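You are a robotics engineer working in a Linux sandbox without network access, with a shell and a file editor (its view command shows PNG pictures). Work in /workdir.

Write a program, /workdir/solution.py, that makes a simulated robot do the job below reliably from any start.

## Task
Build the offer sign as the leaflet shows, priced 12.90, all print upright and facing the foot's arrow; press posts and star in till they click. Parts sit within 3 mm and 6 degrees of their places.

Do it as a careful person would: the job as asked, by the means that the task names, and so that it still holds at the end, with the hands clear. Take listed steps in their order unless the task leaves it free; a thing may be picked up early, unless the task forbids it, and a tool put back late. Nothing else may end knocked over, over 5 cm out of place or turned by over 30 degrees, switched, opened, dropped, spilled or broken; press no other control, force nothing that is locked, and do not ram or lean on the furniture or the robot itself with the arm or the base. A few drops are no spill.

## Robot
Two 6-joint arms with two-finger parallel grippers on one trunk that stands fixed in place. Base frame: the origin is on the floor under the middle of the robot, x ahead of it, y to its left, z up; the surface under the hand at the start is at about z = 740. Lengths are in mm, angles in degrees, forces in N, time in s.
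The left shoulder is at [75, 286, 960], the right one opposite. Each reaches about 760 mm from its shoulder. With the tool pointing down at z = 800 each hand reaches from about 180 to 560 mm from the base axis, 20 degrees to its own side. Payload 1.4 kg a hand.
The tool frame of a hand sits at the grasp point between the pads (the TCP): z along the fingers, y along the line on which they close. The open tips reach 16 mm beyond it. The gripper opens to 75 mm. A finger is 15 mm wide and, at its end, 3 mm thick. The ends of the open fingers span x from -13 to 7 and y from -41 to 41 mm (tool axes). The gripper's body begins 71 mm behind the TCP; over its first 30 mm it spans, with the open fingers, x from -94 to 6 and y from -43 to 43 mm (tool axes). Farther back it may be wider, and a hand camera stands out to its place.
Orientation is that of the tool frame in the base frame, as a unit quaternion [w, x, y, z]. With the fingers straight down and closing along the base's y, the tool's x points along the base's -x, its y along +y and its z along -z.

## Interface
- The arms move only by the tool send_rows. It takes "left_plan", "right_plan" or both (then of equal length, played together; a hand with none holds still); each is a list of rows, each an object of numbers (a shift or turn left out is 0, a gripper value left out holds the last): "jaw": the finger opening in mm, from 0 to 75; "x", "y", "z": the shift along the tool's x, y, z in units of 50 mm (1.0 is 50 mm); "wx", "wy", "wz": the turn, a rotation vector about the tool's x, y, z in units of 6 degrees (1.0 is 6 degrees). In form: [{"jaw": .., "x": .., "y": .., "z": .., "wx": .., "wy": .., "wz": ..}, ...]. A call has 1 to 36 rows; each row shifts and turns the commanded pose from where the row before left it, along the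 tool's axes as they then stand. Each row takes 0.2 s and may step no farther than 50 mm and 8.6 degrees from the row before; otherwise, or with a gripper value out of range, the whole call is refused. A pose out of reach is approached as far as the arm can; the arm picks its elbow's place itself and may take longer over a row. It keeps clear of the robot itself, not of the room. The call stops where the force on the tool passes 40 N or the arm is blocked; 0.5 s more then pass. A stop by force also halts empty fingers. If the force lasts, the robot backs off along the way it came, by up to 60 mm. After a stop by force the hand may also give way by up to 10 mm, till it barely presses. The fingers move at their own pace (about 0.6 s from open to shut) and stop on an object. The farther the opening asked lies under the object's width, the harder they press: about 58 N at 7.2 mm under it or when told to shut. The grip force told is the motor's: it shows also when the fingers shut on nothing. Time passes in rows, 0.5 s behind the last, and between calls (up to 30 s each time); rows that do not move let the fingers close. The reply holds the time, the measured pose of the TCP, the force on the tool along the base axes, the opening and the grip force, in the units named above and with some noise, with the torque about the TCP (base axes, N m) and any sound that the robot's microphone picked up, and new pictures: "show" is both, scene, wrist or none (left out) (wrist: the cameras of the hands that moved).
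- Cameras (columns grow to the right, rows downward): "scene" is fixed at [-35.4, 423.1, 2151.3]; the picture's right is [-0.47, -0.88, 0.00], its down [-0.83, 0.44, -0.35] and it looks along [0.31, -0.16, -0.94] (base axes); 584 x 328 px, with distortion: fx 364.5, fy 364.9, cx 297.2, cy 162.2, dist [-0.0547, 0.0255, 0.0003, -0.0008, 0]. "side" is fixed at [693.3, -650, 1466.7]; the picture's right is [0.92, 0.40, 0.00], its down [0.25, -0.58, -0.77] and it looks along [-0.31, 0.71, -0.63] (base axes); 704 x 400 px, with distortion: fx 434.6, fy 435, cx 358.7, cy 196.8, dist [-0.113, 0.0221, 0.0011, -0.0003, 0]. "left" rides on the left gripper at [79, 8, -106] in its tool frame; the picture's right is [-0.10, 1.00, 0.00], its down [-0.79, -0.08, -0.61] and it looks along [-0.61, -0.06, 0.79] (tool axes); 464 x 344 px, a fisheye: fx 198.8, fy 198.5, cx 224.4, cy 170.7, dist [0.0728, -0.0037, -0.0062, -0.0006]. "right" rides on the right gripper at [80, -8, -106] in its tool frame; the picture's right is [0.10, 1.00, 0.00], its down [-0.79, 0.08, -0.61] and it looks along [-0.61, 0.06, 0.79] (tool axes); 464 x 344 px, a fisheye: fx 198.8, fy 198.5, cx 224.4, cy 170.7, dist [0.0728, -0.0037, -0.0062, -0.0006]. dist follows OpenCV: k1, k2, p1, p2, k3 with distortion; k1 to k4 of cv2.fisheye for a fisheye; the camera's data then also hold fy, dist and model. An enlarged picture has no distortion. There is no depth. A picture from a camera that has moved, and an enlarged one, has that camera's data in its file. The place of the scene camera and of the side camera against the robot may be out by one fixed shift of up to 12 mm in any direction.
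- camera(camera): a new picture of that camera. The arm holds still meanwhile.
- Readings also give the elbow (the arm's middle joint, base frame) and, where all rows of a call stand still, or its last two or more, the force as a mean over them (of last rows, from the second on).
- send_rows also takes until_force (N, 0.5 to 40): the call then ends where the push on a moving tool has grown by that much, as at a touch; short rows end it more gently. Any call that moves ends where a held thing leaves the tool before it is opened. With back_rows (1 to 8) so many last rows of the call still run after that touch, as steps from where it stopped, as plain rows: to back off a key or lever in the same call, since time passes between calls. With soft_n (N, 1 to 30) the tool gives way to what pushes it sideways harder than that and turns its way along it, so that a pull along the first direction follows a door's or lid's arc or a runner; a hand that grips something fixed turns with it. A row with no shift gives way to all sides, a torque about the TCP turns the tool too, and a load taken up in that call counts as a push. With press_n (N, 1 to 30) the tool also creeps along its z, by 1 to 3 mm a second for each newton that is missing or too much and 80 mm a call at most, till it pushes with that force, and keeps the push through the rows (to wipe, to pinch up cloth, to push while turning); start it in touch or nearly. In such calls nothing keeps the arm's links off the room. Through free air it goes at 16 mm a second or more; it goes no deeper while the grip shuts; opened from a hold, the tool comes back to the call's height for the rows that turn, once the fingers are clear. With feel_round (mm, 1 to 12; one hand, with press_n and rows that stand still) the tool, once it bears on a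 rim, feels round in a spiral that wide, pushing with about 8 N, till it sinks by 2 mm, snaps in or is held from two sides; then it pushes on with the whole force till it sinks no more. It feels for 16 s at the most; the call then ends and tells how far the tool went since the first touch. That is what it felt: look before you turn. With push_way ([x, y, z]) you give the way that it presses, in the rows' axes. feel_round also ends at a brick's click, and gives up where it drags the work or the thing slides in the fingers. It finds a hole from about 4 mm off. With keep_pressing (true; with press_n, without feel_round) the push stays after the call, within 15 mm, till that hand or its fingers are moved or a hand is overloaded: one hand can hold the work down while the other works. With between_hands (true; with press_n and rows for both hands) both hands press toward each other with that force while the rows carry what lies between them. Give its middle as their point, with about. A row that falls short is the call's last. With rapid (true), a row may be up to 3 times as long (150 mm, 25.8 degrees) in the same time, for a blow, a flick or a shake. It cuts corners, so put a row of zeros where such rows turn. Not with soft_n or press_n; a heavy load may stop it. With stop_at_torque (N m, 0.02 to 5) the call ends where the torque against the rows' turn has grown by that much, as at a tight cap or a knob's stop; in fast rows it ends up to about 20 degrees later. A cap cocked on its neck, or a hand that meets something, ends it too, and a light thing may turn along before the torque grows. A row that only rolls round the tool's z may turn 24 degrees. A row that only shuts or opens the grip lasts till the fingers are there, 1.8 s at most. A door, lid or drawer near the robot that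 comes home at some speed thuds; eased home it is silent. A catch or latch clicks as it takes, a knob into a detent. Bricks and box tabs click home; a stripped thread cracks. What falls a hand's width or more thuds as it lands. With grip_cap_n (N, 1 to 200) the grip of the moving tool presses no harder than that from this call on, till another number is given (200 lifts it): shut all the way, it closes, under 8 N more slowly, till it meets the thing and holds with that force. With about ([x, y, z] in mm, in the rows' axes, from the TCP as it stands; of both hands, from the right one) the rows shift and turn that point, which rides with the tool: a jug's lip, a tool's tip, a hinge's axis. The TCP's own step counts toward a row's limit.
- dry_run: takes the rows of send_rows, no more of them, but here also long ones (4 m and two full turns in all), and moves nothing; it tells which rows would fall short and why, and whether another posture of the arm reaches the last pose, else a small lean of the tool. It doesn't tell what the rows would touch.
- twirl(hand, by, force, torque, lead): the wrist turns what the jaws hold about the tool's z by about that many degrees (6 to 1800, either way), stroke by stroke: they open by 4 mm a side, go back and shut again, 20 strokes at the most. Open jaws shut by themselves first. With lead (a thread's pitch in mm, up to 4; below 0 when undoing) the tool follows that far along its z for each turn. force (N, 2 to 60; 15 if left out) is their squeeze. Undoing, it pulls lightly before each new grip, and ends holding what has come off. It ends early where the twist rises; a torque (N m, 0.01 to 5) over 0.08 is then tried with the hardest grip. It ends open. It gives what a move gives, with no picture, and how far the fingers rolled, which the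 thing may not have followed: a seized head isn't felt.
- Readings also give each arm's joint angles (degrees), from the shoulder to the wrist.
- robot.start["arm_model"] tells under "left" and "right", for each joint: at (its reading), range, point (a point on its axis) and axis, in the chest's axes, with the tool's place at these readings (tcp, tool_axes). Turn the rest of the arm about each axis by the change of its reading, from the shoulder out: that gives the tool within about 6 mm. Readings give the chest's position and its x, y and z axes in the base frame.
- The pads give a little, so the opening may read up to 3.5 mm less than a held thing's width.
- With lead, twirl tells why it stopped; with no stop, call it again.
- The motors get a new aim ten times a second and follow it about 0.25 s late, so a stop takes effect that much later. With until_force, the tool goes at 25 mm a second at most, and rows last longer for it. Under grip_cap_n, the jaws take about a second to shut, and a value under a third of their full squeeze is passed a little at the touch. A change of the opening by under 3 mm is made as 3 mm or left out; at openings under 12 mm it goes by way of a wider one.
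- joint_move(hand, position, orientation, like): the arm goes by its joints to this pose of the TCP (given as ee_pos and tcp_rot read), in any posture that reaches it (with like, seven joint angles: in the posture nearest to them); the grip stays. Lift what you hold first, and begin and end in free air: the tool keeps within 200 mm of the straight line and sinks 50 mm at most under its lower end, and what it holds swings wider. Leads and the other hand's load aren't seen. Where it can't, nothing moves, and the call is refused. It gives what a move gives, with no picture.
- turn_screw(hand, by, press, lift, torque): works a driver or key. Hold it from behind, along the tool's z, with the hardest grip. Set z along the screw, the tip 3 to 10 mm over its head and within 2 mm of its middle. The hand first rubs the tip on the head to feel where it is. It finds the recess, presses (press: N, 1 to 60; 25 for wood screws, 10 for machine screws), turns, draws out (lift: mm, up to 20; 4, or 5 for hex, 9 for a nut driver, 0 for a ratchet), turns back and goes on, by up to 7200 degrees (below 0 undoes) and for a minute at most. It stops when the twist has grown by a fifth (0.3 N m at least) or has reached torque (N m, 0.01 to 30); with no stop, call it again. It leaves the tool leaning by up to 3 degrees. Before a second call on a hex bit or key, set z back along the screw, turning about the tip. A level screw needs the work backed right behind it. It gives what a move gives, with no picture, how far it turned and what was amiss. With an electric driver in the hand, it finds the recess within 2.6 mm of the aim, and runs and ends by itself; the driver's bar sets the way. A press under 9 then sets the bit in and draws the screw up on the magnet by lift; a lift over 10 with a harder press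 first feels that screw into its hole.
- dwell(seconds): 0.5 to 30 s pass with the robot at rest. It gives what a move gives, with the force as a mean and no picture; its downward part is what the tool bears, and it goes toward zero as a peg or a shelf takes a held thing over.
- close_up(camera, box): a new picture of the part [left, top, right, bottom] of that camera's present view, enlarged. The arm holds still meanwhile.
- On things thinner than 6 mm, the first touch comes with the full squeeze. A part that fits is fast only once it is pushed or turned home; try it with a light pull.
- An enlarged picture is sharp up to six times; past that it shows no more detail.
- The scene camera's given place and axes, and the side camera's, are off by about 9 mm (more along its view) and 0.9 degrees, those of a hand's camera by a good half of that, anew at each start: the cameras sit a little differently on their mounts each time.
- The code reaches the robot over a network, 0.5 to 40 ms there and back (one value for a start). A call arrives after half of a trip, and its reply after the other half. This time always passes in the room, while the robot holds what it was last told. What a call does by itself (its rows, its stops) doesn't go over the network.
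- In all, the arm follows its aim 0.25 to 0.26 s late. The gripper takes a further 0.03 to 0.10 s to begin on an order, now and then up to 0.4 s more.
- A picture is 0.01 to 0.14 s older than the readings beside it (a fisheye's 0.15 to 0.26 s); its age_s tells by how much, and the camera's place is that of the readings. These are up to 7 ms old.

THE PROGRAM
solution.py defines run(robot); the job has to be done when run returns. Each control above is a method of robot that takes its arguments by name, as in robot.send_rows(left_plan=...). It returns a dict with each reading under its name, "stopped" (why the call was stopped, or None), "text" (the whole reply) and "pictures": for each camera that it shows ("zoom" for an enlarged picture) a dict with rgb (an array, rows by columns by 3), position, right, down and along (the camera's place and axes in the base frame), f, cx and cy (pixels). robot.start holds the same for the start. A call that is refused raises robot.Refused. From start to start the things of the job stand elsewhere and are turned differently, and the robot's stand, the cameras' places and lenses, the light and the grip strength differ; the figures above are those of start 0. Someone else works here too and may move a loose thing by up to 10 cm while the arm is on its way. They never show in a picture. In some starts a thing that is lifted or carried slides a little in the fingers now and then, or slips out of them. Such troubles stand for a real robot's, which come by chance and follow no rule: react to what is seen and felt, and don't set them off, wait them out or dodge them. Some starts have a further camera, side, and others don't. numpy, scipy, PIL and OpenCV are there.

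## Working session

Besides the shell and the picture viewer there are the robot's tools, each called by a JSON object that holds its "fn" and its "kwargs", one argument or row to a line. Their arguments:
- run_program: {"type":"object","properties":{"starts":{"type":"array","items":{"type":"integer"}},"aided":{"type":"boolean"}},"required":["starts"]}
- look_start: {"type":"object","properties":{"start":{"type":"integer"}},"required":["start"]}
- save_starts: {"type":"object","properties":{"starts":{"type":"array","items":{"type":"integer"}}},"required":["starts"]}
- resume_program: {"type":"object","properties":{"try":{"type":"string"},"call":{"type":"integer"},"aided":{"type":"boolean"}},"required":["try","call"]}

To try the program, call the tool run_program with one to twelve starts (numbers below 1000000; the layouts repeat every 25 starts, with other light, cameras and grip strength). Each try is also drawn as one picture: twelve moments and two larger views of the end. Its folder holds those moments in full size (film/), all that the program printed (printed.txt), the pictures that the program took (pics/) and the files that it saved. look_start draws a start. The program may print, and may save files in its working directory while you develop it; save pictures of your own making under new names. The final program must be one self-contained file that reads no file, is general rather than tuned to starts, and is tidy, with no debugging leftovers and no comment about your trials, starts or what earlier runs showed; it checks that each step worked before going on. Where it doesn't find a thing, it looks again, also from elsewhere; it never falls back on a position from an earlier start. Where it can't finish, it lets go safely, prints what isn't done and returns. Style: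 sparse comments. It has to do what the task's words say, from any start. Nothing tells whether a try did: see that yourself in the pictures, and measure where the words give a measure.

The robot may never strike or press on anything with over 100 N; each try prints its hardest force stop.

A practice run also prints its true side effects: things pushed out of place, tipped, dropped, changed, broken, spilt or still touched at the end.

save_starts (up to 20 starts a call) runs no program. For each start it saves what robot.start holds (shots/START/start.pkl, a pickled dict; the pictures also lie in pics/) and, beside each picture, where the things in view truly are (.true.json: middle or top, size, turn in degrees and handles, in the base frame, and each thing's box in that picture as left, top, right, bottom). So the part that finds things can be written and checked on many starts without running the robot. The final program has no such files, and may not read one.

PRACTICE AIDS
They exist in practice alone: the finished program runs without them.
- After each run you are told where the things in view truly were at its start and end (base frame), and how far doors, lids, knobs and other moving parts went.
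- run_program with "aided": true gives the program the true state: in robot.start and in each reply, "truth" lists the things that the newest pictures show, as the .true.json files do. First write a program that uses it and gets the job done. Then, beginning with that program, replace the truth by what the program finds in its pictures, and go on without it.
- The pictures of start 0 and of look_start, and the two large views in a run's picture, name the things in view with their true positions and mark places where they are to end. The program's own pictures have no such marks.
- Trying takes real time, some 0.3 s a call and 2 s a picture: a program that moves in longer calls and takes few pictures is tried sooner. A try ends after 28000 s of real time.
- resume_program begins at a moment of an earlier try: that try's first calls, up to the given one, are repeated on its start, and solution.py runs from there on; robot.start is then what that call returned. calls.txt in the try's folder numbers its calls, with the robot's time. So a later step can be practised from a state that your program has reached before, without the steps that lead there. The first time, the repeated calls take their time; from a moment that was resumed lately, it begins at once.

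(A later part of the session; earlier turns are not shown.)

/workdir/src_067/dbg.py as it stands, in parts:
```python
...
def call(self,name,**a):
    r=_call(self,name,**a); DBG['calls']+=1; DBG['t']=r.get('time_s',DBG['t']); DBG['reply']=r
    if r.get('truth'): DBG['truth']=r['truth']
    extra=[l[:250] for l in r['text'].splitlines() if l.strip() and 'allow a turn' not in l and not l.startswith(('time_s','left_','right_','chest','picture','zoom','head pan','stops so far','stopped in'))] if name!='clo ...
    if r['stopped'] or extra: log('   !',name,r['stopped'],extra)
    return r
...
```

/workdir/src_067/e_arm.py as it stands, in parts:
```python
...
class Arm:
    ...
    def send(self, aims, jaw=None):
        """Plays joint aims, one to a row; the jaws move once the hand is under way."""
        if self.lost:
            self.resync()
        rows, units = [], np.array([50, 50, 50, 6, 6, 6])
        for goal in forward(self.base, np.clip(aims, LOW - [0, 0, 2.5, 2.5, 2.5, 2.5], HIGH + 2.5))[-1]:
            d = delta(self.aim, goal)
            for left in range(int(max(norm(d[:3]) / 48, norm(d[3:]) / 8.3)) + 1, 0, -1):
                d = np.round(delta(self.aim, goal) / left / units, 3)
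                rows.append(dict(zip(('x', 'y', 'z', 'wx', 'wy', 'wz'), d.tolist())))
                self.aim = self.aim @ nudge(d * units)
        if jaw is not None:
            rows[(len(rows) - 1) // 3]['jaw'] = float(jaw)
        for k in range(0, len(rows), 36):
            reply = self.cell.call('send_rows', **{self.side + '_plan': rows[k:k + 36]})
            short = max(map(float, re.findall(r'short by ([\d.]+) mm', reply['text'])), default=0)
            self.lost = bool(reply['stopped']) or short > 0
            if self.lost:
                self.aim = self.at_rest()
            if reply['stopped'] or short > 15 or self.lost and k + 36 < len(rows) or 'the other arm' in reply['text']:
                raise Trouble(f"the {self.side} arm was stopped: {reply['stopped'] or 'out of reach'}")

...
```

{"fn": "run_program", "kwargs": {
  "starts": [326,329,330,332,333,335,336,338,340,343,345,349],
  "aided": false
}}

```text
start 326: the program ran to its end; ended at 1337 s after 735 calls; force stops 0; side effects: none; picture: runs/067_start326/film.png
truly, at the start (base frame, mm): sign foot middle [463.0, 50.0, 757.0], turned 78.0 degrees; name slat middle [522.0, 376.0, 769.0], turned -77.0 degrees; header slat middle [575.0, 389.0, 769.0], turned -77.0 degrees; price cassette middle [359.0, 323.0, 778.0], turned -77.0 degrees; figure nine tile middle [477.0, -215.0, 780.0], turned -87.0 degrees; figure one tile middle [484.0, -355.0, 780.0], turned -87.0 degrees; figure zero tile middle [541.0, -212.0, 780.0], turned -87.0 degrees; figure two tile middle [544.0, -281.0, 780.0], turned -87.0 degrees; top rail middle [314.0, 8.0, 749.0], turned -104.0 degrees; sign post middle [703.0, -273.0, 846.0], turned -127.0 degrees; sign post middle [751.0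, -208.0, 846.0], turned -127.0 degrees; sale star middle [468.0, 363.0, 788.0], turned -77.0 degrees; figure five tile middle [481.0, -285.0, 780.0], turned -87.0 degrees; tile block middle [513.0, -283.0, 751.0], turned -87.0 degrees; figure seven tile middle [548.0, -351.0, 780.0], turned -87.0 degrees; slat block middle [522.0, 376.0, 750.0], turned -77.0 degrees
truly, at the end (base frame, mm): sign foot middle [386.0, -3.0, 757.0], turned 104.0 degrees; name slat middle [386.0, -3.0, 795.0], turned 104.0 degrees; header slat middle [385.0, -3.0, 913.0], turned 104.0 degrees; price cassette middle [385.0, -3.0, 854.0], turned 104.0 degrees; figure nine tile middle [380.0, 20.0, 856.0], turned 104.0 degrees; figure one tile middle [401.0, -68.0, 856.0], turned 104.0 degrees; figure zero tile middle [369.0, 61.0, 856.0], turned 104.0 degrees; figure two tile middle [391.0, -26.0, 856.0], turned 104.0 degrees; top rail middle [385.0, -4.0, 945.0], turned 104.0 degrees; sign post middle [411.0, -106.0, 851.0], turned -76.0 degrees; sign post middle [360.0, 100.0, 851.0], turned -76.0 degrees; sale star middle [385.0, -4.0, 983.0], turned 104.0 degrees
The sign is built.

start 329: the program ran to its end; ended at 1207 s after 685 calls; force stops 0; side effects: none; picture: runs/067_start329/film.png
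truly, at the start (base frame, mm): sign foot middle [549.0, 43.0, 757.0], turned 147.0 degrees; name slat middle [468.0, 427.0, 769.0], turned -79.0 degrees; header slat middle [522.0, 437.0, 769.0], turned -79.0 degrees; price cassette middle [287.0, 373.0, 778.0], turned -87.0 degrees; figure nine tile middle [423.0, -150.0, 780.0], turned -88.0 degrees; figure one tile middle [428.0, -290.0, 780.0], turned -88.0 degrees; figure zero tile middle [487.0, -147.0, 780.0], turned -88.0 degrees; figure two tile middle [490.0, -217.0, 780.0], turned -88.0 degrees; top rail middle [293.0, -24.0, 749.0], turned 81.0 degrees; sign post middle [662.0, -312.0, 846.0], turned -57.0 degrees; sign post middle [618.0, -244.0, 846.0], turned -57.0 degrees; sale star middle [414.0, 416.0, 788.0], turned -79.0 degrees; end cap middle [349.0, -632.0, 751.0], turned -178.0 degrees; end cap middle [409.0, -632.0, 751.0], turned -178.0 degrees; slat block middle [468.0, 427.0, 750.0], turned -79.0 degrees; figure seven tile middle [492.0, -287.0, 780.0], turned -88.0 degrees
truly, at the end (base frame, mm): sign foot middle [378.0, 67.0, 757.0], turned 140.0 degrees; name slat middle [378.0, 66.0, 795.0], turned 139.0 degrees; header slat middle [377.0, 66.0, 913.0], turned 140.0 degrees; price cassette middle [378.0, 66.0, 854.0], turned 140.0 degrees; figure nine tile middle [359.0, 82.0, 856.0], turned 139.0 degrees; figure one tile middle [429.0, 23.0, 856.0], turned 140.0 degrees; figure zero tile middle [327.0, 109.0, 856.0], turned 140.0 degrees; figure two tile middle [395.0, 51.0, 856.0], turned 140.0 degrees; top rail middle [377.0, 67.0, 945.0], turned 140.0 degrees; sign post middle [459.0, -2.0, 851.0], turned -40.0 degrees; sign post middle [297.0, 135.0, 851.0], turned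 139.0 degrees; sale star middle [377.0, 67.0, 983.0], turned 139.0 degrees
The sign is built.

start 330: the program ran to its end; ended at 1504 s after 918 calls; force stops 0; side effects: none; picture: runs/067_start330/film.png
truly, at the start (base frame, mm): sign foot middle [340.0, 16.0, 757.0], turned 43.0 degrees; name slat middle [480.0, 297.0, 769.0], turned -100.0 degrees; header slat middle [535.0, 288.0, 769.0], turned -100.0 degrees; price cassette middle [239.0, 313.0, 778.0], turned -96.0 degrees; figure nine tile middle [307.0, -181.0, 780.0], turned -105.0 degrees; figure one tile middle [270.0, -317.0, 780.0], turned -105.0 degrees; figure zero tile middle [369.0, -198.0, 780.0], turned -105.0 degrees; figure two tile middle [350.0, -266.0, 780.0], turned -105.0 degrees; top rail middle [555.0, -90.0, 749.0], turned 100.0 degrees; sign post middle [695.0, -253.0, 846.0], turned -64.0 degrees; sign post middle [659.0, -181.0, 846.0], turned -64.0 degrees; sale star middle [426.0, 306.0, 788.0], turned -100.0 degrees; figure five tile middle [288.0, -249.0, 780.0], turned -105.0 degrees; tile block middle [319.0, -257.0, 751.0], turned -105.0 degrees; figure seven tile middle [332.0, -333.0, 780.0], turned -105.0 degrees; slat block middle [480.0, 297.0, 750.0], turned -100.0 degrees
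truly, at the end (base frame, mm): sign foot middle [361.0, 83.0, 757.0], turned -5.0 degrees; name slat middle [361.0, 83.0, 795.0], turned -5.0 degrees; header slat middle [362.0, 83.0, 913.0], turned -5.0 degrees; price cassette middle [361.0, 83.0, 854.0], turned -5.0 degrees; figure nine tile middle [385.0, 81.0, 856.0], turned -5.0 degrees; figure one tile middle [295.0, 89.0, 856.0], turned -6.0 degrees; figure zero tile middle [427.0, 77.0, 856.0], turned -5.0 degrees; figure two tile middle [338.0, 85.0, 856.0], turned -5.0 degrees; top rail middle [361.0, 84.0, 945.0], turned -5.0 degrees; sign post middle [256.0, 92.0, 851.0], turned -6.0 degrees; sign post middle [467.0, 73.0, 851.0], turned -5.0 degrees; sale star middle [361.0, 84.0, 983.0], turned -5.0 degrees; figure seven tile middle [332.0, -334.0, 780.0], turned -106.0 degrees; figure five tile middle [289.0, -249.0, 780.0], turned -106.0 degrees
The sign is built.

start 332: the program ran to its end; ended at 1198 s after 718 calls; force stops 0; side effects: none; picture: runs/067_start332/film.png
truly, at the start (base frame, mm): sign foot middle [535.0, 142.0, 757.0], turned 51.0 degrees; name slat middle [539.0, 424.0, 769.0], turned -107.0 degrees; header slat middle [592.0, 408.0, 769.0], turned -107.0 degrees; price cassette middle [385.0, 451.0, 778.0], turned -85.0 degrees; figure nine tile middle [384.0, -116.0, 780.0], turned -93.0 degrees; figure one tile middle [376.0, -256.0, 780.0], turned -93.0 degrees; figure zero tile middle [448.0, -120.0, 780.0], turned -93.0 degrees; figure two tile middle [444.0, -190.0, 780.0], turned -93.0 degrees; top rail middle [340.0, 186.0, 749.0], turned -96.0 degrees; sign post middle [596.0, -130.0, 846.0], turned -71.0 degrees; sign post middle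 [569.0, -54.0, 846.0], turned -71.0 degrees; sale star middle [487.0, 440.0, 788.0], turned -107.0 degrees; end cap middle [349.0, -582.0, 751.0], turned -178.0 degrees; figure seven tile middle [440.0, -260.0, 780.0], turned -93.0 degrees; end cap middle [409.0, -582.0, 751.0], turned -178.0 degrees; figure five tile middle [380.0, -186.0, 780.0], turned -93.0 degrees
truly, at the end (base frame, mm): sign foot middle [379.0, 60.0, 757.0], turned 146.0 degrees; name slat middle [379.0, 60.0, 795.0], turned 146.0 degrees; header slat middle [378.0, 60.0, 913.0], turned 146.0 degrees; price cassette middle [379.0, 59.0, 854.0], turned 146.0 degrees; figure nine tile middle [359.0, 72.0, 856.0], turned 146.0 degrees; figure one tile middle [435.0, 22.0, 856.0], turned 146.0 degrees; figure zero tile middle [324.0, 96.0, 856.0], turned 146.0 degrees; figure two tile middle [400.0, 45.0, 856.0], turned 146.0 degrees; top rail middle [378.0, 60.0, 945.0], turned 146.0 degrees; sign post middle [291.0, 119.0, 851.0], turned -34.0 degrees; sign post middle [467.0, 1.0, 851.0], turned -34.0 degrees; sale star middle [378.0, 60.0, 983.0], turned 147.0 degrees
The sign is built.

start 333: the program ran to its end; ended at 1278 s after 734 calls; force stops 0; side effects: none; picture: runs/067_start333/film.png
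truly, at the start (base frame, mm): sign foot middle [487.0, -2.0, 757.0], turned 169.0 degrees; name slat middle [461.0, 335.0, 769.0], turned -84.0 degrees; header slat middle [515.0, 341.0, 769.0], turned -84.0 degrees; price cassette middle [346.0, 300.0, 778.0], turned -89.0 degrees; figure nine tile middle [342.0, -193.0, 780.0], turned -101.0 degrees; figure one tile middle [315.0, -331.0, 780.0], turned -101.0 degrees; figure zero tile middle [405.0, -205.0, 780.0], turned -101.0 degrees; figure two tile middle [391.0, -274.0, 780.0], turned -101.0 degrees; top rail middle [281.0, 301.0, 749.0], turned 95.0 degrees; sign post middle [568.0, -335.0, 846.0], turned -90.0 degrees; sign post middle [568.0, -255.0, 846.0], turned -90.0 degrees; sale star middle [406.0, 329.0, 788.0], turned -84.0 degrees; figure five tile middle [329.0, -262.0, 780.0], turned -101.0 degrees; tile block middle [360.0, -268.0, 751.0], turned -101.0 degrees; figure seven tile middle [378.0, -343.0, 780.0], turned -101.0 degrees; slat block middle [461.0, 335.0, 750.0], turned -84.0 degrees
truly, at the end (base frame, mm): sign foot middle [423.0, 27.0, 757.0], turned 144.0 degrees; name slat middle [423.0, 27.0, 795.0], turned 144.0 degrees; header slat middle [423.0, 27.0, 913.0], turned 144.0 degrees; price cassette middle [423.0, 27.0, 854.0], turned 144.0 degrees; figure nine tile middle [403.0, 39.0, 856.0], turned 144.0 degrees; figure one tile middle [477.0, -13.0, 856.0], turned 144.0 degrees; figure zero tile middle [370.0, 66.0, 856.0], turned 144.0 degrees; figure two tile middle [443.0, 12.0, 856.0], turned 144.0 degrees; top rail middle [423.0, 28.0, 945.0], turned -36.0 degrees; sign post middle [338.0, 90.0, 851.0], turned -36.0 degrees; sign post middle [509.0, -36.0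, 851.0], turned -37.0 degrees; sale star middle [423.0, 28.0, 983.0], turned 144.0 degrees
The sign is built.

start 335: the program ran to its end; ended at 1169 s after 682 calls; force stops 0; side effects: none; picture: runs/067_start335/film.png
truly, at the start (base frame, mm): sign foot middle [545.0, 202.0, 757.0], turned 86.0 degrees; name slat middle [387.0, 280.0, 769.0], turned -92.0 degrees; header slat middle [442.0, 278.0, 769.0], turned -92.0 degrees; price cassette middle [278.0, 302.0, 778.0], turned -89.0 degrees; figure nine tile middle [295.0, -160.0, 780.0], turned -78.0 degrees; figure one tile middle [324.0, -297.0, 780.0], turned -78.0 degrees; figure zero tile middle [357.0, -146.0, 780.0], turned -78.0 degrees; figure two tile middle [372.0, -215.0, 780.0], turned -78.0 degrees; top rail middle [496.0, -155.0, 749.0], turned 77.0 degrees; sign post middle [623.0, -336.0, 846.0], turned -102.0 degrees; sign post middle [640.0, -258.0, 846.0], turned -102.0 degrees; sale star middle [332.0, 282.0, 788.0], turned -92.0 degrees; figure five tile middle [309.0, -228.0, 780.0], turned -78.0 degrees; tile block middle [341.0, -222.0, 751.0], turned -78.0 degrees; figure seven tile middle [387.0, -283.0, 780.0], turned -78.0 degrees; slat block middle [387.0, 280.0, 750.0], turned -92.0 degrees
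truly, at the end (base frame, mm): sign foot middle [406.0, 59.0, 757.0], turned 4.0 degrees; name slat middle [406.0, 58.0, 795.0], turned 4.0 degrees; header slat middle [406.0, 59.0, 913.0], turned 4.0 degrees; price cassette middle [406.0, 59.0, 854.0], turned 4.0 degrees; figure nine tile middle [430.0, 60.0, 856.0], turned 4.0 degrees; figure one tile middle [340.0, 54.0, 856.0], turned 4.0 degrees; figure zero tile middle [472.0, 63.0, 856.0], turned 4.0 degrees; figure two tile middle [382.0, 57.0, 856.0], turned 4.0 degrees; top rail middle [407.0, 59.0, 945.0], turned 4.0 degrees; sign post middle [301.0, 52.0, 851.0], turned 4.0 degrees; sign post middle [512.0, 65.0, 851.0], turned 4.0 degrees; sale star middle [407.0, 59.0, 983.0], turned 4.0 degrees
The sign is built.

start 336: the program ran to its end; ended at 1193 s after 675 calls; force stops 0; side effects: none; picture: runs/067_start336/film.png
truly, at the start (base frame, mm): sign foot middle [421.0, 118.0, 757.0], turned 89.0 degrees; name slat middle [449.0, 394.0, 769.0], turned -90.0 degrees; header slat middle [504.0, 394.0, 769.0], turned -90.0 degrees; price cassette middle [281.0, 411.0, 778.0], turned -89.0 degrees; figure nine tile middle [316.0, -141.0, 780.0], turned -75.0 degrees; figure one tile middle [353.0, -276.0, 780.0], turned -75.0 degrees; figure zero tile middle [377.0, -124.0, 780.0], turned -75.0 degrees; figure two tile middle [396.0, -191.0, 780.0], turned -75.0 degrees; top rail middle [588.0, 229.0, 749.0], turned -83.0 degrees; sign post middle [623.0, -318.0, 846.0], turned -90.0 degrees; sign post middle [623.0, -238.0, 846.0], turned -90.0 degrees; sale star middle [394.0, 394.0, 788.0], turned -90.0 degrees; figure five tile middle [334.0, -208.0, 780.0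], turned -75.0 degrees; tile block middle [365.0, -200.0, 751.0], turned -75.0 degrees; figure seven tile middle [414.0, -259.0, 780.0], turned -75.0 degrees; slat block middle [449.0, 394.0, 750.0], turned -90.0 degrees
truly, at the end (base frame, mm): sign foot middle [384.0, 31.0, 757.0], turned 127.0 degrees; name slat middle [385.0, 31.0, 795.0], turned 127.0 degrees; header slat middle [384.0, 32.0, 913.0], turned 127.0 degrees; price cassette middle [384.0, 31.0, 854.0], turned 127.0 degrees; figure nine tile middle [370.0, 50.0, 856.0], turned 128.0 degrees; figure one tile middle [424.0, -23.0, 856.0], turned 127.0 degrees; figure zero tile middle [344.0, 84.0, 856.0], turned 127.0 degrees; figure two tile middle [399.0, 12.0, 856.0], turned 127.0 degrees; top rail middle [384.0, 31.0, 945.0], turned -53.0 degrees; sign post middle [448.0, -54.0, 851.0], turned -53.0 degrees; sign post middle [321.0, 116.0, 851.0], turned -53.0 degrees; sale star middle [384.0, 31.0, 983.0], turned 127.0 degrees
The sign is built.

start 338: the program ran to its end; ended at 613 s after 265 calls; force stops 0; side effects: none; picture: runs/067_start338/film.png
truly, at the start (base frame, mm): sign foot middle [397.0, 151.0, 757.0], turned 97.0 degrees; name slat middle [518.0, 458.0, 769.0], turned -81.0 degrees; header slat middle [573.0, 467.0, 769.0], turned -81.0 degrees; price cassette middle [349.0, 459.0, 778.0], turned -121.0 degrees; figure nine tile middle [465.0, -74.0, 780.0], turned -103.0 degrees; figure one tile middle [435.0, -210.0, 780.0], turned -103.0 degrees; figure zero tile middle [528.0, -87.0, 780.0], turned -103.0 degrees; figure two tile middle [512.0, -156.0, 780.0], turned -103.0 degrees; top rail middle [537.0, 154.0, 749.0], turned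 -72.0 degrees; sign post middle [688.0, -214.0, 846.0], turned -87.0 degrees; sign post middle [684.0, -134.0, 846.0], turned -87.0 degrees; sale star middle [464.0, 449.0, 788.0], turned -81.0 degrees; figure five tile middle [450.0, -142.0, 780.0], turned -103.0 degrees; tile block middle [481.0, -149.0, 751.0], turned -103.0 degrees; figure seven tile middle [497.0, -224.0, 780.0], turned -103.0 degrees; slat block middle [518.0, 458.0, 750.0], turned -81.0 degrees
truly, at the end (base frame, mm): sign foot middle [408.0, 110.0, 757.0], turned 137.0 degrees; name slat middle [518.0, 458.0, 769.0], turned -81.0 degrees; header slat middle [573.0, 467.0, 769.0], turned -81.0 degrees; price cassette middle [349.0, 459.0, 778.0], turned -121.0 degrees; figure nine tile middle [465.0, -74.0, 780.0], turned -103.0 degrees; figure one tile middle [435.0, -210.0, 780.0], turned -103.0 degrees; figure zero tile middle [528.0, -87.0, 780.0], turned -103.0 degrees; figure two tile middle [512.0, -156.0, 780.0], turned -103.0 degrees; top rail middle [577.0, 177.0, 749.0], turned -60.0 degrees; sign post middle [688.0, -214.0, 846.0], turned -87.0 degrees; sign post middle [684.0, -134.0, 846.0], turned -87.0 degrees; sale star middle [464.0, 449.0, 788.0], turned -81.0 degrees
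Had to stop: the foot is not where it was
Not done: post, post, name slat, price cassette, tile, tile, tile, tile, header slat, top rail, star

start 340: the program ran to its end; ended at 1163 s after 658 calls; force stops 0; side effects: none; picture: runs/067_start340/film.png
truly, at the start (base frame, mm): sign foot middle [496.0, -71.0, 757.0], turned 18.0 degrees; name slat middle [526.0, 313.0, 769.0], turned -88.0 degrees; header slat middle [581.0, 314.0, 769.0], turned -88.0 degrees; price cassette middle [347.0, 303.0, 778.0], turned -94.0 degrees; figure nine tile middle [342.0, -280.0, 780.0], turned -74.0 degrees; figure one tile middle [381.0, -415.0, 780.0], turned -74.0 degrees; figure zero tile middle [403.0, -263.0, 780.0], turned -74.0 degrees; figure two tile middle [423.0, -330.0, 780.0], turned -74.0 degrees; top rail middle [500.0, 139.0, 749.0], turned -6.0 degrees; sign post middle [596.0, -441.0, 846.0], turned -89.0 degrees; sign post middle [594.0, -361.0, 846.0], turned -89.0 degrees; sale star middle [471.0, 311.0, 788.0], turned -88.0 degrees; figure five tile middle [361.0, -348.0, 780.0], turned -74.0 degrees; tile block middle [392.0, -339.0, 751.0], turned -74.0 degrees; figure seven tile middle [442.0, -397.0, 780.0], turned -74.0 degrees; slat block middle [526.0, 313.0, 750.0], turned -88.0 degrees
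truly, at the end (base frame, mm): sign foot middle [428.0, 5.0, 757.0], turned -28.0 degrees; name slat middle [428.0, 5.0, 795.0], turned -28.0 degrees; header slat middle [427.0, 4.0, 913.0], turned -28.0 degrees; price cassette middle [428.0, 4.0, 854.0], turned -28.0 degrees; figure nine tile middle [450.0, -8.0, 856.0], turned -28.0 degrees; figure one tile middle [370.0, 35.0, 856.0], turned -28.0 degrees; figure zero tile middle [487.0, -27.0, 856.0], turned -28.0 degrees; figure two tile middle [407.0, 15.0, 856.0], turned -28.0 degrees; top rail middle [427.0, 5.0, 945.0], turned -28.0 degrees; sign post middle [521.0, -45.0, 851.0], turned -28.0 degrees; sign post middle [334.0, 54.0, 851.0], turned -28.0 degrees; sale star middle [427.0, 5.0, 983.0], turned -27.0 degrees
The sign is built.

start 343: the program ran to its end; ended at 1362 s after 784 calls; force stops 0; side effects: none; picture: runs/067_start343/film.png
truly, at the start (base frame, mm): sign foot middle [442.0, 45.0, 757.0], turned 41.0 degrees; name slat middle [491.0, 377.0, 769.0], turned -91.0 degrees; header slat middle [546.0, 376.0, 769.0], turned -91.0 degrees; price cassette middle [361.0, 287.0, 778.0], turned -104.0 degrees; figure nine tile middle [440.0, -181.0, 780.0], turned -87.0 degrees; figure one tile middle [446.0, -321.0, 780.0], turned -87.0 degrees; figure zero tile middle [504.0, -178.0, 780.0], turned -87.0 degrees; figure two tile middle [507.0, -248.0, 780.0], turned -87.0 degrees; top rail middle [637.0, 210.0, 749.0], turned -91.0 degrees; sign post middle [727.0, -282.0, 846.0], turned -53.0 degrees; sign post middle [678.0, -219.0, 846.0], turned -53.0 degrees; sale star middle [436.0, 378.0, 788.0], turned -91.0 degrees; end cap middle [399.0, -632.0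, 751.0], turned -178.0 degrees; figure five tile middle [443.0, -251.0, 780.0], turned -87.0 degrees; end cap middle [459.0, -632.0, 751.0], turned -178.0 degrees; figure seven tile middle [510.0, -318.0, 780.0], turned -87.0 degrees
truly, at the end (base frame, mm): sign foot middle [418.0, 20.0, 757.0], turned 135.0 degrees; name slat middle [418.0, 20.0, 795.0], turned 135.0 degrees; header slat middle [417.0, 20.0, 913.0], turned 135.0 degrees; price cassette middle [418.0, 19.0, 854.0], turned 135.0 degrees; figure nine tile middle [401.0, 36.0, 856.0], turned 135.0 degrees; figure one tile middle [465.0, -28.0, 856.0], turned 135.0 degrees; figure zero tile middle [371.0, 66.0, 856.0], turned 135.0 degrees; figure two tile middle [434.0, 2.0, 856.0], turned 135.0 degrees; top rail middle [418.0, 21.0, 945.0], turned -45.0 degrees; sign post middle [493.0, -55.0, 851.0], turned -45.0 degrees; sign post middle [344.0, 95.0, 851.0], turned -46.0 degrees; sale star middle [418.0, 21.0, 983.0], turned 135.0 degrees
The sign is built.

start 345: the program ran to its end; ended at 1249 s after 700 calls; force stops 0; side effects: none; picture: runs/067_start345/film.png
truly, at the start (base frame, mm): sign foot middle [624.0, -78.0, 757.0], turned 177.0 degrees; name slat middle [385.0, 441.0, 769.0], turned -88.0 degrees; header slat middle [440.0, 443.0, 769.0], turned -88.0 degrees; price cassette middle [236.0, 340.0, 778.0], turned -90.0 degrees; figure nine tile middle [293.0, -116.0, 780.0], turned -101.0 degrees; figure one tile middle [267.0, -253.0, 780.0], turned -101.0 degrees; figure zero tile middle [356.0, -128.0, 780.0], turned -101.0 degrees; figure two tile middle [343.0, -197.0, 780.0], turned -101.0 degrees; top rail middle [409.0, 117.0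, 749.0], turned 117.0 degrees; sign post middle [581.0, -297.0, 846.0], turned -82.0 degrees; sign post middle [570.0, -218.0, 846.0], turned -82.0 degrees; sale star middle [330.0, 439.0, 788.0], turned -88.0 degrees; figure five tile middle [280.0, -184.0, 780.0], turned -101.0 degrees; figure seven tile middle [329.0, -265.0, 780.0], turned -101.0 degrees; tile block middle [311.0, -191.0, 751.0], turned -101.0 degrees; post block middle [576.0, -257.0, 757.0], turned -82.0 degrees
truly, at the end (base frame, mm): sign foot middle [394.0, 41.0, 757.0], turned 150.0 degrees; name slat middle [394.0, 41.0, 795.0], turned 150.0 degrees; header slat middle [393.0, 41.0, 913.0], turned 150.0 degrees; price cassette middle [394.0, 40.0, 854.0], turned 150.0 degrees; figure nine tile middle [373.0, 52.0, 856.0], turned 150.0 degrees; figure one tile middle [451.0, 7.0, 856.0], turned 150.0 degrees; figure zero tile middle [337.0, 73.0, 856.0], turned 150.0 degrees; figure two tile middle [414.0, 28.0, 856.0], turned 150.0 degrees; top rail middle [393.0, 42.0, 945.0], turned 150.0 degrees; sign post middle [485.0, -12.0, 851.0], turned -30.0 degrees; sign post middle [302.0, 94.0, 851.0], turned -30.0 degrees; sale star middle [393.0, 42.0, 983.0], turned 150.0 degrees
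The sign is built.

start 349: the program ran to its end; ended at 1285 s after 722 calls; force stops 0; side effects: none; picture: runs/067_start349/film.png
truly, at the start (base frame, mm): sign foot middle [599.0, -90.0, 757.0], turned 74.0 degrees; name slat middle [481.0, 240.0, 769.0], turned -60.0 degrees; header slat middle [529.0, 267.0, 769.0], turned -60.0 degrees; price cassette middle [233.0, 302.0, 778.0], turned -87.0 degrees; figure nine tile middle [318.0, -158.0, 780.0], turned -95.0 degrees; figure one tile middle [307.0, -297.0, 780.0], turned -95.0 degrees; figure zero tile middle [382.0, -163.0, 780.0], turned -95.0 degrees; figure two tile middle [376.0, -233.0, 780.0], turned -95.0 degrees; top rail middle [241.0, -154.0, 749.0], turned 93.0 degrees; sign post middle [501.0, -384.0, 846.0], turned -114.0 degrees; sign post middle [534.0, -311.0, 846.0], turned -114.0 degrees; sale star middle [433.0, 213.0, 788.0], turned -60.0 degrees; figure five tile middle [312.0, -228.0, 780.0], turned -95.0 degrees; tile block middle [344.0, -230.0, 751.0], turned -95.0 degrees; figure seven tile middle [370.0, -303.0, 780.0], turned -95.0 degrees; slat block middle [481.0, 240.0, 750.0], turned -60.0 degrees
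truly, at the end (base frame, mm): sign foot middle [380.0, 19.0, 757.0], turned -29.0 degrees; name slat middle [380.0, 19.0, 795.0], turned -29.0 degrees; header slat middle [380.0, 19.0, 913.0], turned -29.0 degrees; price cassette middle [380.0, 19.0, 854.0], turned -29.0 degrees; figure nine tile middle [400.0, 7.0, 856.0], turned -29.0 degrees; figure one tile middle [322.0, 52.0, 856.0], turned -29.0 degrees; figure zero tile middle [438.0, -12.0, 856.0], turned -29.0 degrees; figure two tile middle [359.0, 31.0, 856.0], turned -29.0 degrees; top rail middle [380.0, 20.0, 945.0], turned 151.0 degrees; sign post middle [287.0, 70.0, 851.0], turned -28.0 degrees; sign post middle [473.0, -32.0, 851.0], turned 152.0 degrees; sale star middle [380.0, 20.0, 983.0], turned -29.0 degrees
The sign is built.
```

View /workdir/runs/067_start338/film.png

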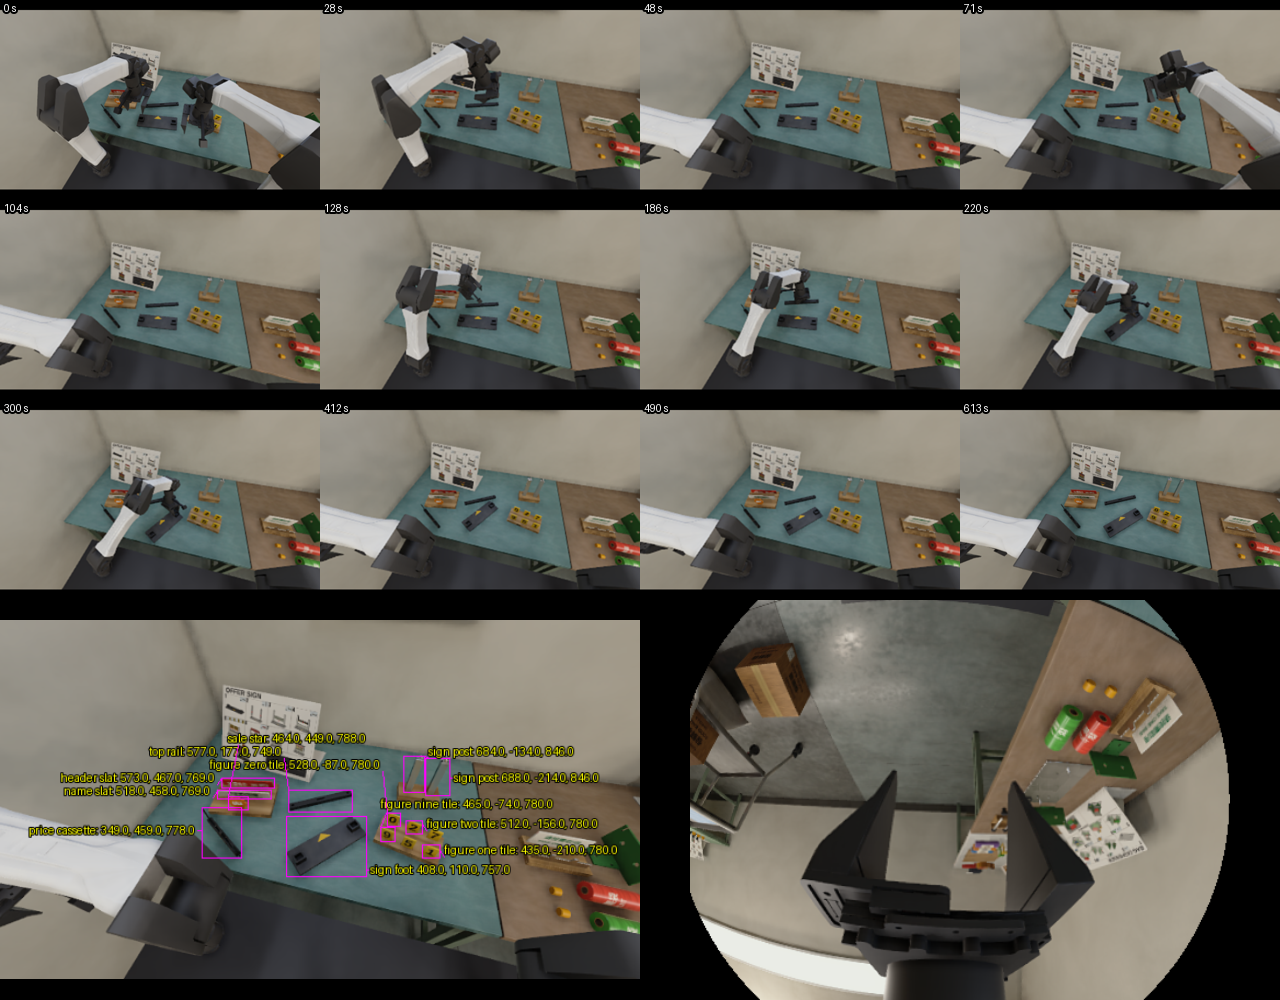

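```bash
cd /workdir; cat runs/067_start338/printed.txt; cut -c1-150 runs/067_start338/calls.txt | sed -n '1,270p' | awk '{print}' | cut -c1-70 | paste - - - | column -t -s$'\t' | head -100; ls runs/067_start338/pics | wc -l
```

```text
Had to stop: the foot is not where it was
Not done: post, post, name slat, price cassette, tile, tile, tile, tile, header slat, top rail, star
132bash: column: command not found
```

```bash
cd /workdir && cat src/h_job.py
```

```text
# ---------------------------------------------------------------- keeping track of the things

PRICE = '1290'
NAME_Z, CASSETTE_Z, HEADER_Z, RAIL_Z = 34.0, 76.0, 152.0, SOCKET_FLOOR + POST_TOP
POCKET_FLOOR, SLOT_FLOOR = CASSETTE_Z + 8, RAIL_Z + 6
SURVEY = np.array([[-4, -9, 106, 63, 0, 0], [-30, 14, 72, 74, 14, 55], [-8, 3, 89, 72, -18, -58], [-36, 14, 80, 50, 0, -3]])
BANDS = ((-520, -60), (-150, 300), (200, 720))
UNKNOWN = Frame('unknown', shift(z=TABLE), Shape().block(180, 900, -600, 700, 0, 215))
LOOSE, SEATED = np.array([1, 1, 0, 0, 0, 0.3]), np.array([0.4, 0.4, 0.3, 0.8, 0.5, 0.4])
WOBBLE = np.array([0, 0, 0, 1.5, 0, 0])  # of a plate in its slot


class Stock(Cell):
    def __init__(self, robot):
        super().__init__(robot)
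        self.leaflet, self.foot = Frame('leaflet', np.eye(4), LEAFLET), Frame('foot', np.eye(4), FOOT)
        self.rail, self.cassette = Frame('top rail', np.eye(4), RAIL), Frame('price cassette', np.eye(4), CASSETTE)
        slats, tiles, posts = self.blocks = [Frame(name + ' block', np.eye(4), shape) for name, shape in
                                             (('slat', SLAT_BLOCK), ('tile', TILE_BLOCK), ('post', POST_BLOCK))]
        self.name, self.header, self.star = [Frame(name, shift(0, y, 8), shape, slats) for name, y, shape in
                                             (('name slat', 0, NAME), ('header slat', 55, HEADER), ('star', -55, STAR))]
        self.tiles = [Frame('tile', shift(x, y, 8), TILE, tiles) for y in (-32, 32) for x in (-70, 0, 70)]
        self.posts = [Frame('post', shift(x, 0, 8), POST, posts) for x in (-40, 40)]
        self.missing = [self.leaflet, self.foot, *self.blocks, self.rail, self.cassette,
                        self.name, self.header, self.star, *self.tiles, *self.posts]
        for part in self.missing[7:]:
            self.belief.loosen(part, SEATED)
        self.homes = {part: (part.parent, part.local) for part in self.missing[7:]}
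        self.things, self.seats, self.steps, self.fallen = [UNKNOWN], {}, [], set()
        self.drawn = {}  # where blocks stood that have been drawn nearer

    def undone(self):
        return [step for step in self.steps if not step.done or step.kind.clicks and step.part not in self.fast]

    def overview(self):
        for arm in self.arms:
            self.park(arm)
        return [self.picture(self, np.array(list(itertools.product((180, 880), band, (TABLE, TABLE + 60))))) for band in BANDS]

    def panorama(self, arm):
        return self.picture(arm, apply(arm.camera.pose, [(-110, -110, 100), (110, 30, 100)]))

    def search(self, views):
        """Looks in these views for the things that are missing."""
        plan = Plan(views, self.hands())
        for thing in [t for t in self.missing if t.parent is None]:
            family = [t for t in self.missing if thing in t.chain()]
            found = plan.find(family, [t for t in self.without(UNKNOWN) if t.parent is None])
            if found is not None:
                either_way = thing in (self.cassette, self.rail, *self.blocks[1:])
                thing.local = found @ turn(z=180) if either_way and found[0, 1] < 0 else found
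                self.belief.loosen(thing, 40 * LOOSE, keep=0)
                self.things, self.missing = self.things + family, [t for t in self.missing if t not in family]
        if not self.missing:
            self.things = self.without(UNKNOWN)
        fit = self.fit([(view, self.without(UNKNOWN)) for view in views], tries=0)
        fit.accept()
        trace(fit, 'search')

    def register(self, view, tries=1500):
        """Lets the known things in a view tell where its camera is."""
        fit = self.fit([(view, self.without(UNKNOWN))], tries)
        trace(fit, 'tour')
        fit.accept() if fit.support(*self.things) > 0.3 else fit.undo()
        return view

    def tour(self, arm):
        """Views of the table from a hand's camera in several postures, which also show where the hand truly is."""
        for q in SURVEY * arm.mirror:
            if self.route(arm, q):
                self.travel(arm, q)
                yield self.register(self.panorama(arm))
        self.park(arm)

    def seek(self, arm):
        for view in self.tour(arm):
            if self.missing:
                self.search([view])

    def survey(self):
        views = self.overview()
        self.search(views)
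        for arm in self.arms:
            view = self.picture(arm, apply(arm.hand.pose, [(5, 62, -50), (5, -62, -50), (-30, 0, 35)]))
            fit = self.fit([(view, arm.fingers)], 1500)
            trace(fit, 'mount')
            fit.accept()
            self.seek(arm)
        if self.missing:
            raise Trouble('not found: ' + ', '.join(t.name for t in self.missing))
        self.table = Plan(views, self.hands()).table()
        self.walls.local[:2, 3] = np.maximum(GRID[inset(self.table, GRID) > 0].max(0) - 10, self.walls.local[:2, 3])
        log('walls', self.walls.local[:2, 3])

    def take_stock(self):
        """Looks the table over, and searches anew for whatever has been moved."""
        views = self.overview()
        fit = self.fit([(view, self.things) for view in views], tries=0)
        trace(fit, 'stock')
        moved = [t for t in self.things if t.parent is None and fit.weakest(t) < 0.3 and fit.share([t]).sum() > 9]
        self.things, moved = self.without(*self.fallen.intersection(moved)), [t for t in moved if t not in self.fallen]
        if not moved:
            return fit.accept()
        fit.undo()
        before = {t: planar(t.pose) for t in moved}  # dev
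        self.missing = [part for thing in moved for part in self.family(thing)]
        self.things = self.without(*self.missing) + [UNKNOWN]
        try:
            self.search(views)
            for arm in self.arms:
                if self.missing and not arm.held:
                    self.seek(arm)
        finally:
            log('stock', [(t.name, t in self.missing, planar(t.pose) - p) for t, p in before.items()])
            self.fallen.update({self.rail, self.cassette}.intersection(self.missing))
            self.things, self.missing = self.without(UNKNOWN) + [t for t in self.missing if t not in self.fallen], []

    def visit(self, points, *ways):
        """Brings a hand's camera before these points, to see them from about one of these directions; tells which, or None."""
        for arm in sorted(self.arms, key=lambda arm: norm(arm.base[:3, 3] - points.mean(0))):
            self.park(self.other(arm))
            if self.face(arm, points, ways):
                return arm

    def read_tiles(self):
        """Which tile shows which figure."""
        block, figures = self.blocks[1], {}
        for way in ((0, -1, 1), (0, -1, 0.3), (-0.5, -1, 0.6), (0.5, -1, 1.5), (0, 1, 1), (0, 1, 0.3)):
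            points = outline(*[tile for tile in self.tiles if tile not in figures.values()])
            arm = self.visit(points, block.pose[:3, :3] @ way)
            if arm:
                view = self.picture(arm, points)
                fit = self.fit([(view, self.family(block))])
                trace(fit, 'tiles')
                fit.accept()
                readings = [(*read_figure(view, tile.pose @ T), tile, T) for tile in self.tiles for T in (np.eye(4), turn(z=180))]
                log('figures', [(r[1], round(r[0], 2)) for r in readings if r[0] > 0.5])
                for match, figure, tile, T in sorted(readings, key=lambda reading: -reading[0]):
                    if match > 0.88 and figure not in figures and tile not in figures.values():
                        figures[figure], tile.local = tile, tile.local @ T
            if set(PRICE) <= set(figures):
                return figures
        raise Trouble('the figures of the price were not all found')

    def list_steps(self, figures):
        def both(x, z):
            return [shift(x, 0, z), shift(x, 0, z) @ turn(z=180)]

        sockets = both(-SOCKET_X, SOCKET_FLOOR) + both(SOCKET_X, SOCKET_FLOOR)
        built = [Frame('foot', flat(0, 0, 0), FOOT)] + [Frame('post', flat(0, 0, 0) @ seat, POST) for seat in sockets[::2]]
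        self.steps = [Step(post, POST_KIND, sockets, SOCKET_TOP, there) for post, there in zip(self.posts, (built[:1], built))]
        listed = [(self.name, SLAT_KIND, [shift(z=NAME_Z)], RAIL_Z, NAME_PRINT),
                  (self.cassette, CASSETTE_KIND, [shift(z=CASSETTE_Z)], RAIL_Z, CASSETTE_STRIPE),
                  *[(figures[PRICE[k]], TILE_KIND, [shift(POCKETS[k], 0, POCKET_FLOOR)], CASSETTE_Z + POCKET_TOP, FIGURES[PRICE[k]])
                    for k in (0, 3, 1, 2)],
                  (self.header, SLAT_KIND, [shift(z=HEADER_Z)], RAIL_Z, HEADER_PRINT),
                  (self.rail, RAIL_KIND, both(0, RAIL_Z), RAIL_Z + 12, RAIL_SLOT),
                  (self.star, STAR_KIND, [shift(z=SLOT_FLOOR)], RAIL_Z + 18, None)]
        for part, kind, seats, mouth, mark in listed:
            self.steps.append(Step(part, kind, seats, mouth, built, mark))
            built = built + [Frame(part.name, flat(0, 0, 0) @ seats[0], part.shape)]
```

```bash
cd /workdir && cut -c1-60 runs/067_start338/calls.txt | sed -n '1,3p'; awk '{printf "%s | ", $0; if (NR%4==0) print ""}' runs/067_start338/calls.txt | sed 's/send_rows/sr/g; s/close_up/cu/g; s/  */ /g' | cut -c1-220; ls runs/067_start338/pics | grep png | tr '\n' ' '
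```

```text
1 0.8 s joint_move
2 6.8 s send_rows
3 7.5 s joint_move
1 0.8 s joint_move | 2 6.8 s sr | 3 7.5 s joint_move | 4 14.4 s sr | 
5 14.4 s cu | 6 14.4 s cu | 7 14.4 s cu | 8 16.7 s cu | 
9 17.6 s joint_move | 10 23.0 s sr | 11 23.0 s cu | 12 23.9 s joint_move | 
13 27.6 s sr | 14 27.6 s cu | 15 28.4 s joint_move | 16 34.4 s sr | 
17 34.4 s cu | 18 35.2 s joint_move | 19 38.9 s sr | 20 39.0 s cu | 
21 39.8 s joint_move | 22 47.8 s sr | 23 47.8 s cu | 24 48.6 s joint_move | 
25 53.9 s sr | 26 53.9 s cu | 27 54.7 s joint_move | 28 58.5 s sr | 
29 58.5 s cu | 30 59.3 s joint_move | 31 65.3 s sr | 32 65.3 s cu | 
33 66.1 s joint_move | 34 69.8 s sr | 35 69.8 s cu | 36 70.7 s joint_move | 
37 78.3 s sr | 38 79.3 s joint_move | 39 86.4 s sr | 40 86.4 s cu | 
41 87.5 s joint_move | 42 91.2 s sr | 43 91.2 s cu | 44 96.2 s joint_move | 
45 104.0 s sr | 46 105.5 s sr | 47 106.4 s joint_move | 48 112.8 s sr | 
49 112.8 s cu | 50 112.9 s cu | 51 114.0 s joint_move | 52 117.1 s sr | 
53 117.1 s cu | 54 117.3 s cu | 55 118.3 s joint_move | 56 121.5 s sr | 
57 121.5 s cu | 58 121.6 s cu | 59 122.7 s joint_move | 60 128.0 s sr | 
61 128.0 s cu | 62 128.1 s cu | 63 128.9 s joint_move | 64 136.3 s sr | 
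65 136.3 s cu | 66 136.3 s cu | 67 136.3 s cu | 68 167.0 s joint_move | 
69 174.8 s sr | 70 174.8 s cu | 71 176.6 s sr | 72 176.6 s cu | 
73 178.6 s sr | 74 179.3 s sr | 75 180.0 s sr | 76 180.7 s sr | 
77 182.0 s sr | 78 182.9 s sr | 79 186.0 s sr | 80 186.1 s cu | 
81 187.2 s joint_move | 82 189.1 s sr | 83 189.1 s cu | 84 191.6 s sr | 
85 192.7 s sr | 86 193.6 s sr | 87 194.9 s sr | 88 197.1 s sr | 
89 199.2 s sr | 90 199.2 s cu | 91 200.1 s joint_move | 92 205.0 s sr | 
93 205.0 s cu | 94 206.6 s sr | 95 206.6 s cu | 96 207.4 s sr | 
97 208.1 s sr | 98 210.0 s sr | 99 210.7 s sr | 100 212.0 s sr | 
101 213.4 s sr | 102 218.9 s sr | 103 220.4 s sr | 104 221.3 s sr | 
105 222.6 s sr | 106 224.5 s sr | 107 226.0 s sr | 108 226.9 s sr | 
109 228.2 s sr | 110 230.3 s sr | 111 232.0 s sr | 112 232.9 s sr | 
113 234.1 s sr | 114 235.0 s sr | 115 236.3 s sr | 116 238.4 s sr | 
117 240.5 s sr | 118 240.5 s cu | 119 241.8 s sr | 120 242.8 s sr | 
121 243.9 s sr | 122 244.8 s sr | 123 245.5 s joint_move | 124 253.3 s sr | 
125 254.0 s sr | 126 254.0 s cu | 127 254.0 s cu | 128 254.0 s cu | 
129 284.8 s joint_move | 130 292.7 s sr | 131 293.8 s sr | 132 293.8 s cu | 
133 295.6 s sr | 134 295.6 s cu | 135 297.6 s sr | 136 298.3 s sr | 
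137 299.0 s sr | 138 300.3 s sr | 139 301.6 s sr | 140 304.2 s sr | 
141 305.5 s sr | 142 306.4 s sr | 143 307.5 s sr | 144 308.4 s sr | 
145 309.7 s sr | 146 311.8 s sr | 147 314.0 s sr | 148 314.0 s cu | 
149 315.3 s sr | 150 316.2 s sr | 151 317.3 s sr | 152 318.2 s sr | 
153 319.0 s joint_move | 154 326.7 s sr | 155 327.4 s sr | 156 327.4 s cu | 
157 327.4 s cu | 158 327.4 s cu | 159 358.2 s joint_move | 160 365.9 s sr | 
161 367.0 s sr | 162 367.0 s cu | 163 368.3 s sr | 164 369.2 s sr | 
165 370.4 s sr | 166 371.3 s sr | 167 372.0 s joint_move | 168 379.8 s sr | 
169 380.9 s sr | 170 380.9 s cu | 171 380.9 s cu | 172 380.9 s cu | 
173 411.6 s joint_move | 174 419.4 s sr | 175 421.5 s sr | 176 421.5 s cu | 
177 423.1 s sr | 178 423.1 s cu | 179 425.1 s sr | 180 426.2 s sr | 
181 427.6 s sr | 182 428.9 s sr | 183 432.6 s sr | 184 433.7 s sr | 
185 434.6 s sr | 186 435.4 s joint_move | 187 436.5 s sr | 188 437.4 s sr | 
189 438.5 s sr | 190 439.4 s sr | 191 440.8 s sr | 192 442.9 s sr | 
193 445.0 s sr | 194 445.0 s cu | 195 446.3 s sr | 196 447.2 s sr | 
197 448.4 s sr | 198 449.3 s sr | 199 450.0 s joint_move | 200 457.8 s sr | 
201 458.9 s sr | 202 458.9 s cu | 203 458.9 s cu | 204 458.9 s cu | 
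205 489.6 s joint_move | 206 497.4 s sr | 207 498.7 s sr | 208 498.7 s cu | 
209 500.5 s sr | 210 500.5 s cu | 211 501.7 s sr | 212 502.8 s sr | 
213 504.7 s sr | 214 505.8 s sr | 215 506.9 s sr | 216 508.2 s sr | 
217 509.6 s sr | 218 512.9 s sr | 219 514.4 s sr | 220 515.3 s sr | 
221 516.4 s sr | 222 517.3 s sr | 223 518.6 s sr | 224 520.8 s sr | 
225 521.5 s sr | 226 523.6 s sr | 227 523.6 s cu | 228 524.9 s sr | 
229 525.8 s sr | 230 527.0 s sr | 231 527.9 s sr | 232 528.6 s joint_move | 
233 536.5 s sr | 234 537.4 s sr | 235 537.4 s cu | 236 537.4 s cu | 
237 537.4 s cu | 238 568.1 s joint_move | 239 576.0 s sr | 240 577.3 s sr | 
241 577.3 s cu | 242 579.1 s sr | 243 579.1 s cu | 244 581.1 s sr | 
245 582.2 s sr | 246 583.3 s sr | 247 584.5 s sr | 248 585.8 s sr | 
249 587.1 s sr | 250 590.2 s sr | 251 591.5 s sr | 252 592.4 s sr | 
253 593.5 s sr | 254 594.5 s sr | 255 595.8 s sr | 256 597.9 s sr | 
257 600.0 s sr | 258 600.0 s cu | 259 601.3 s sr | 260 602.2 s sr | 
261 603.4 s sr | 262 604.3 s sr | 263 605.0 s joint_move | 264 612.7 s sr | 
265 613.5 s sr | 
000_left.png 000_right.png 000_scene.png 000_side.png 007_zoom.png 008_zoom.png 009_zoom.png 010_zoom.png 014_zoom.png 017_zoom.png 022_zoom.png 025_zoom.png 030_zoom.png 034_zoom.png 037_zoom.png 042_zoom.png 045_zoom.png 053_zoom.png 056_zoom.png 065_zoom.png 066_zoom.png 069_zoom.png 070_zoom.png 074_zoom.png 075_zoom.png 079_zoom.png 080_zoom.png 084_zoom.png 085_zoom.png 086_zoom.png 090_zoom.png 093_zoom.png 102_zoom.png 105_zoom.png 113_zoom.png 116_zoom.png 118_zoom.png 144_zoom.png 153_zoom.png 154_zoom.png 155_zoom.png 160_zoom.png 162_zoom.png 177_zoom.png 186_zoom.png 187_zoom.png 188_zoom.png 193_zoom.png 202_zoom.png 203_zoom.png 204_zoom.png 209_zoom.png 211_zoom.png 228_zoom.png 237_zoom.png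 238_zoom.png 239_zoom.png 244_zoom.png 246_zoom.png 264_zoom.png 272_zoom.png 273_zoom.png 274_zoom.png 279_zoom.png 281_zoom.png 297_zoom.png 
```

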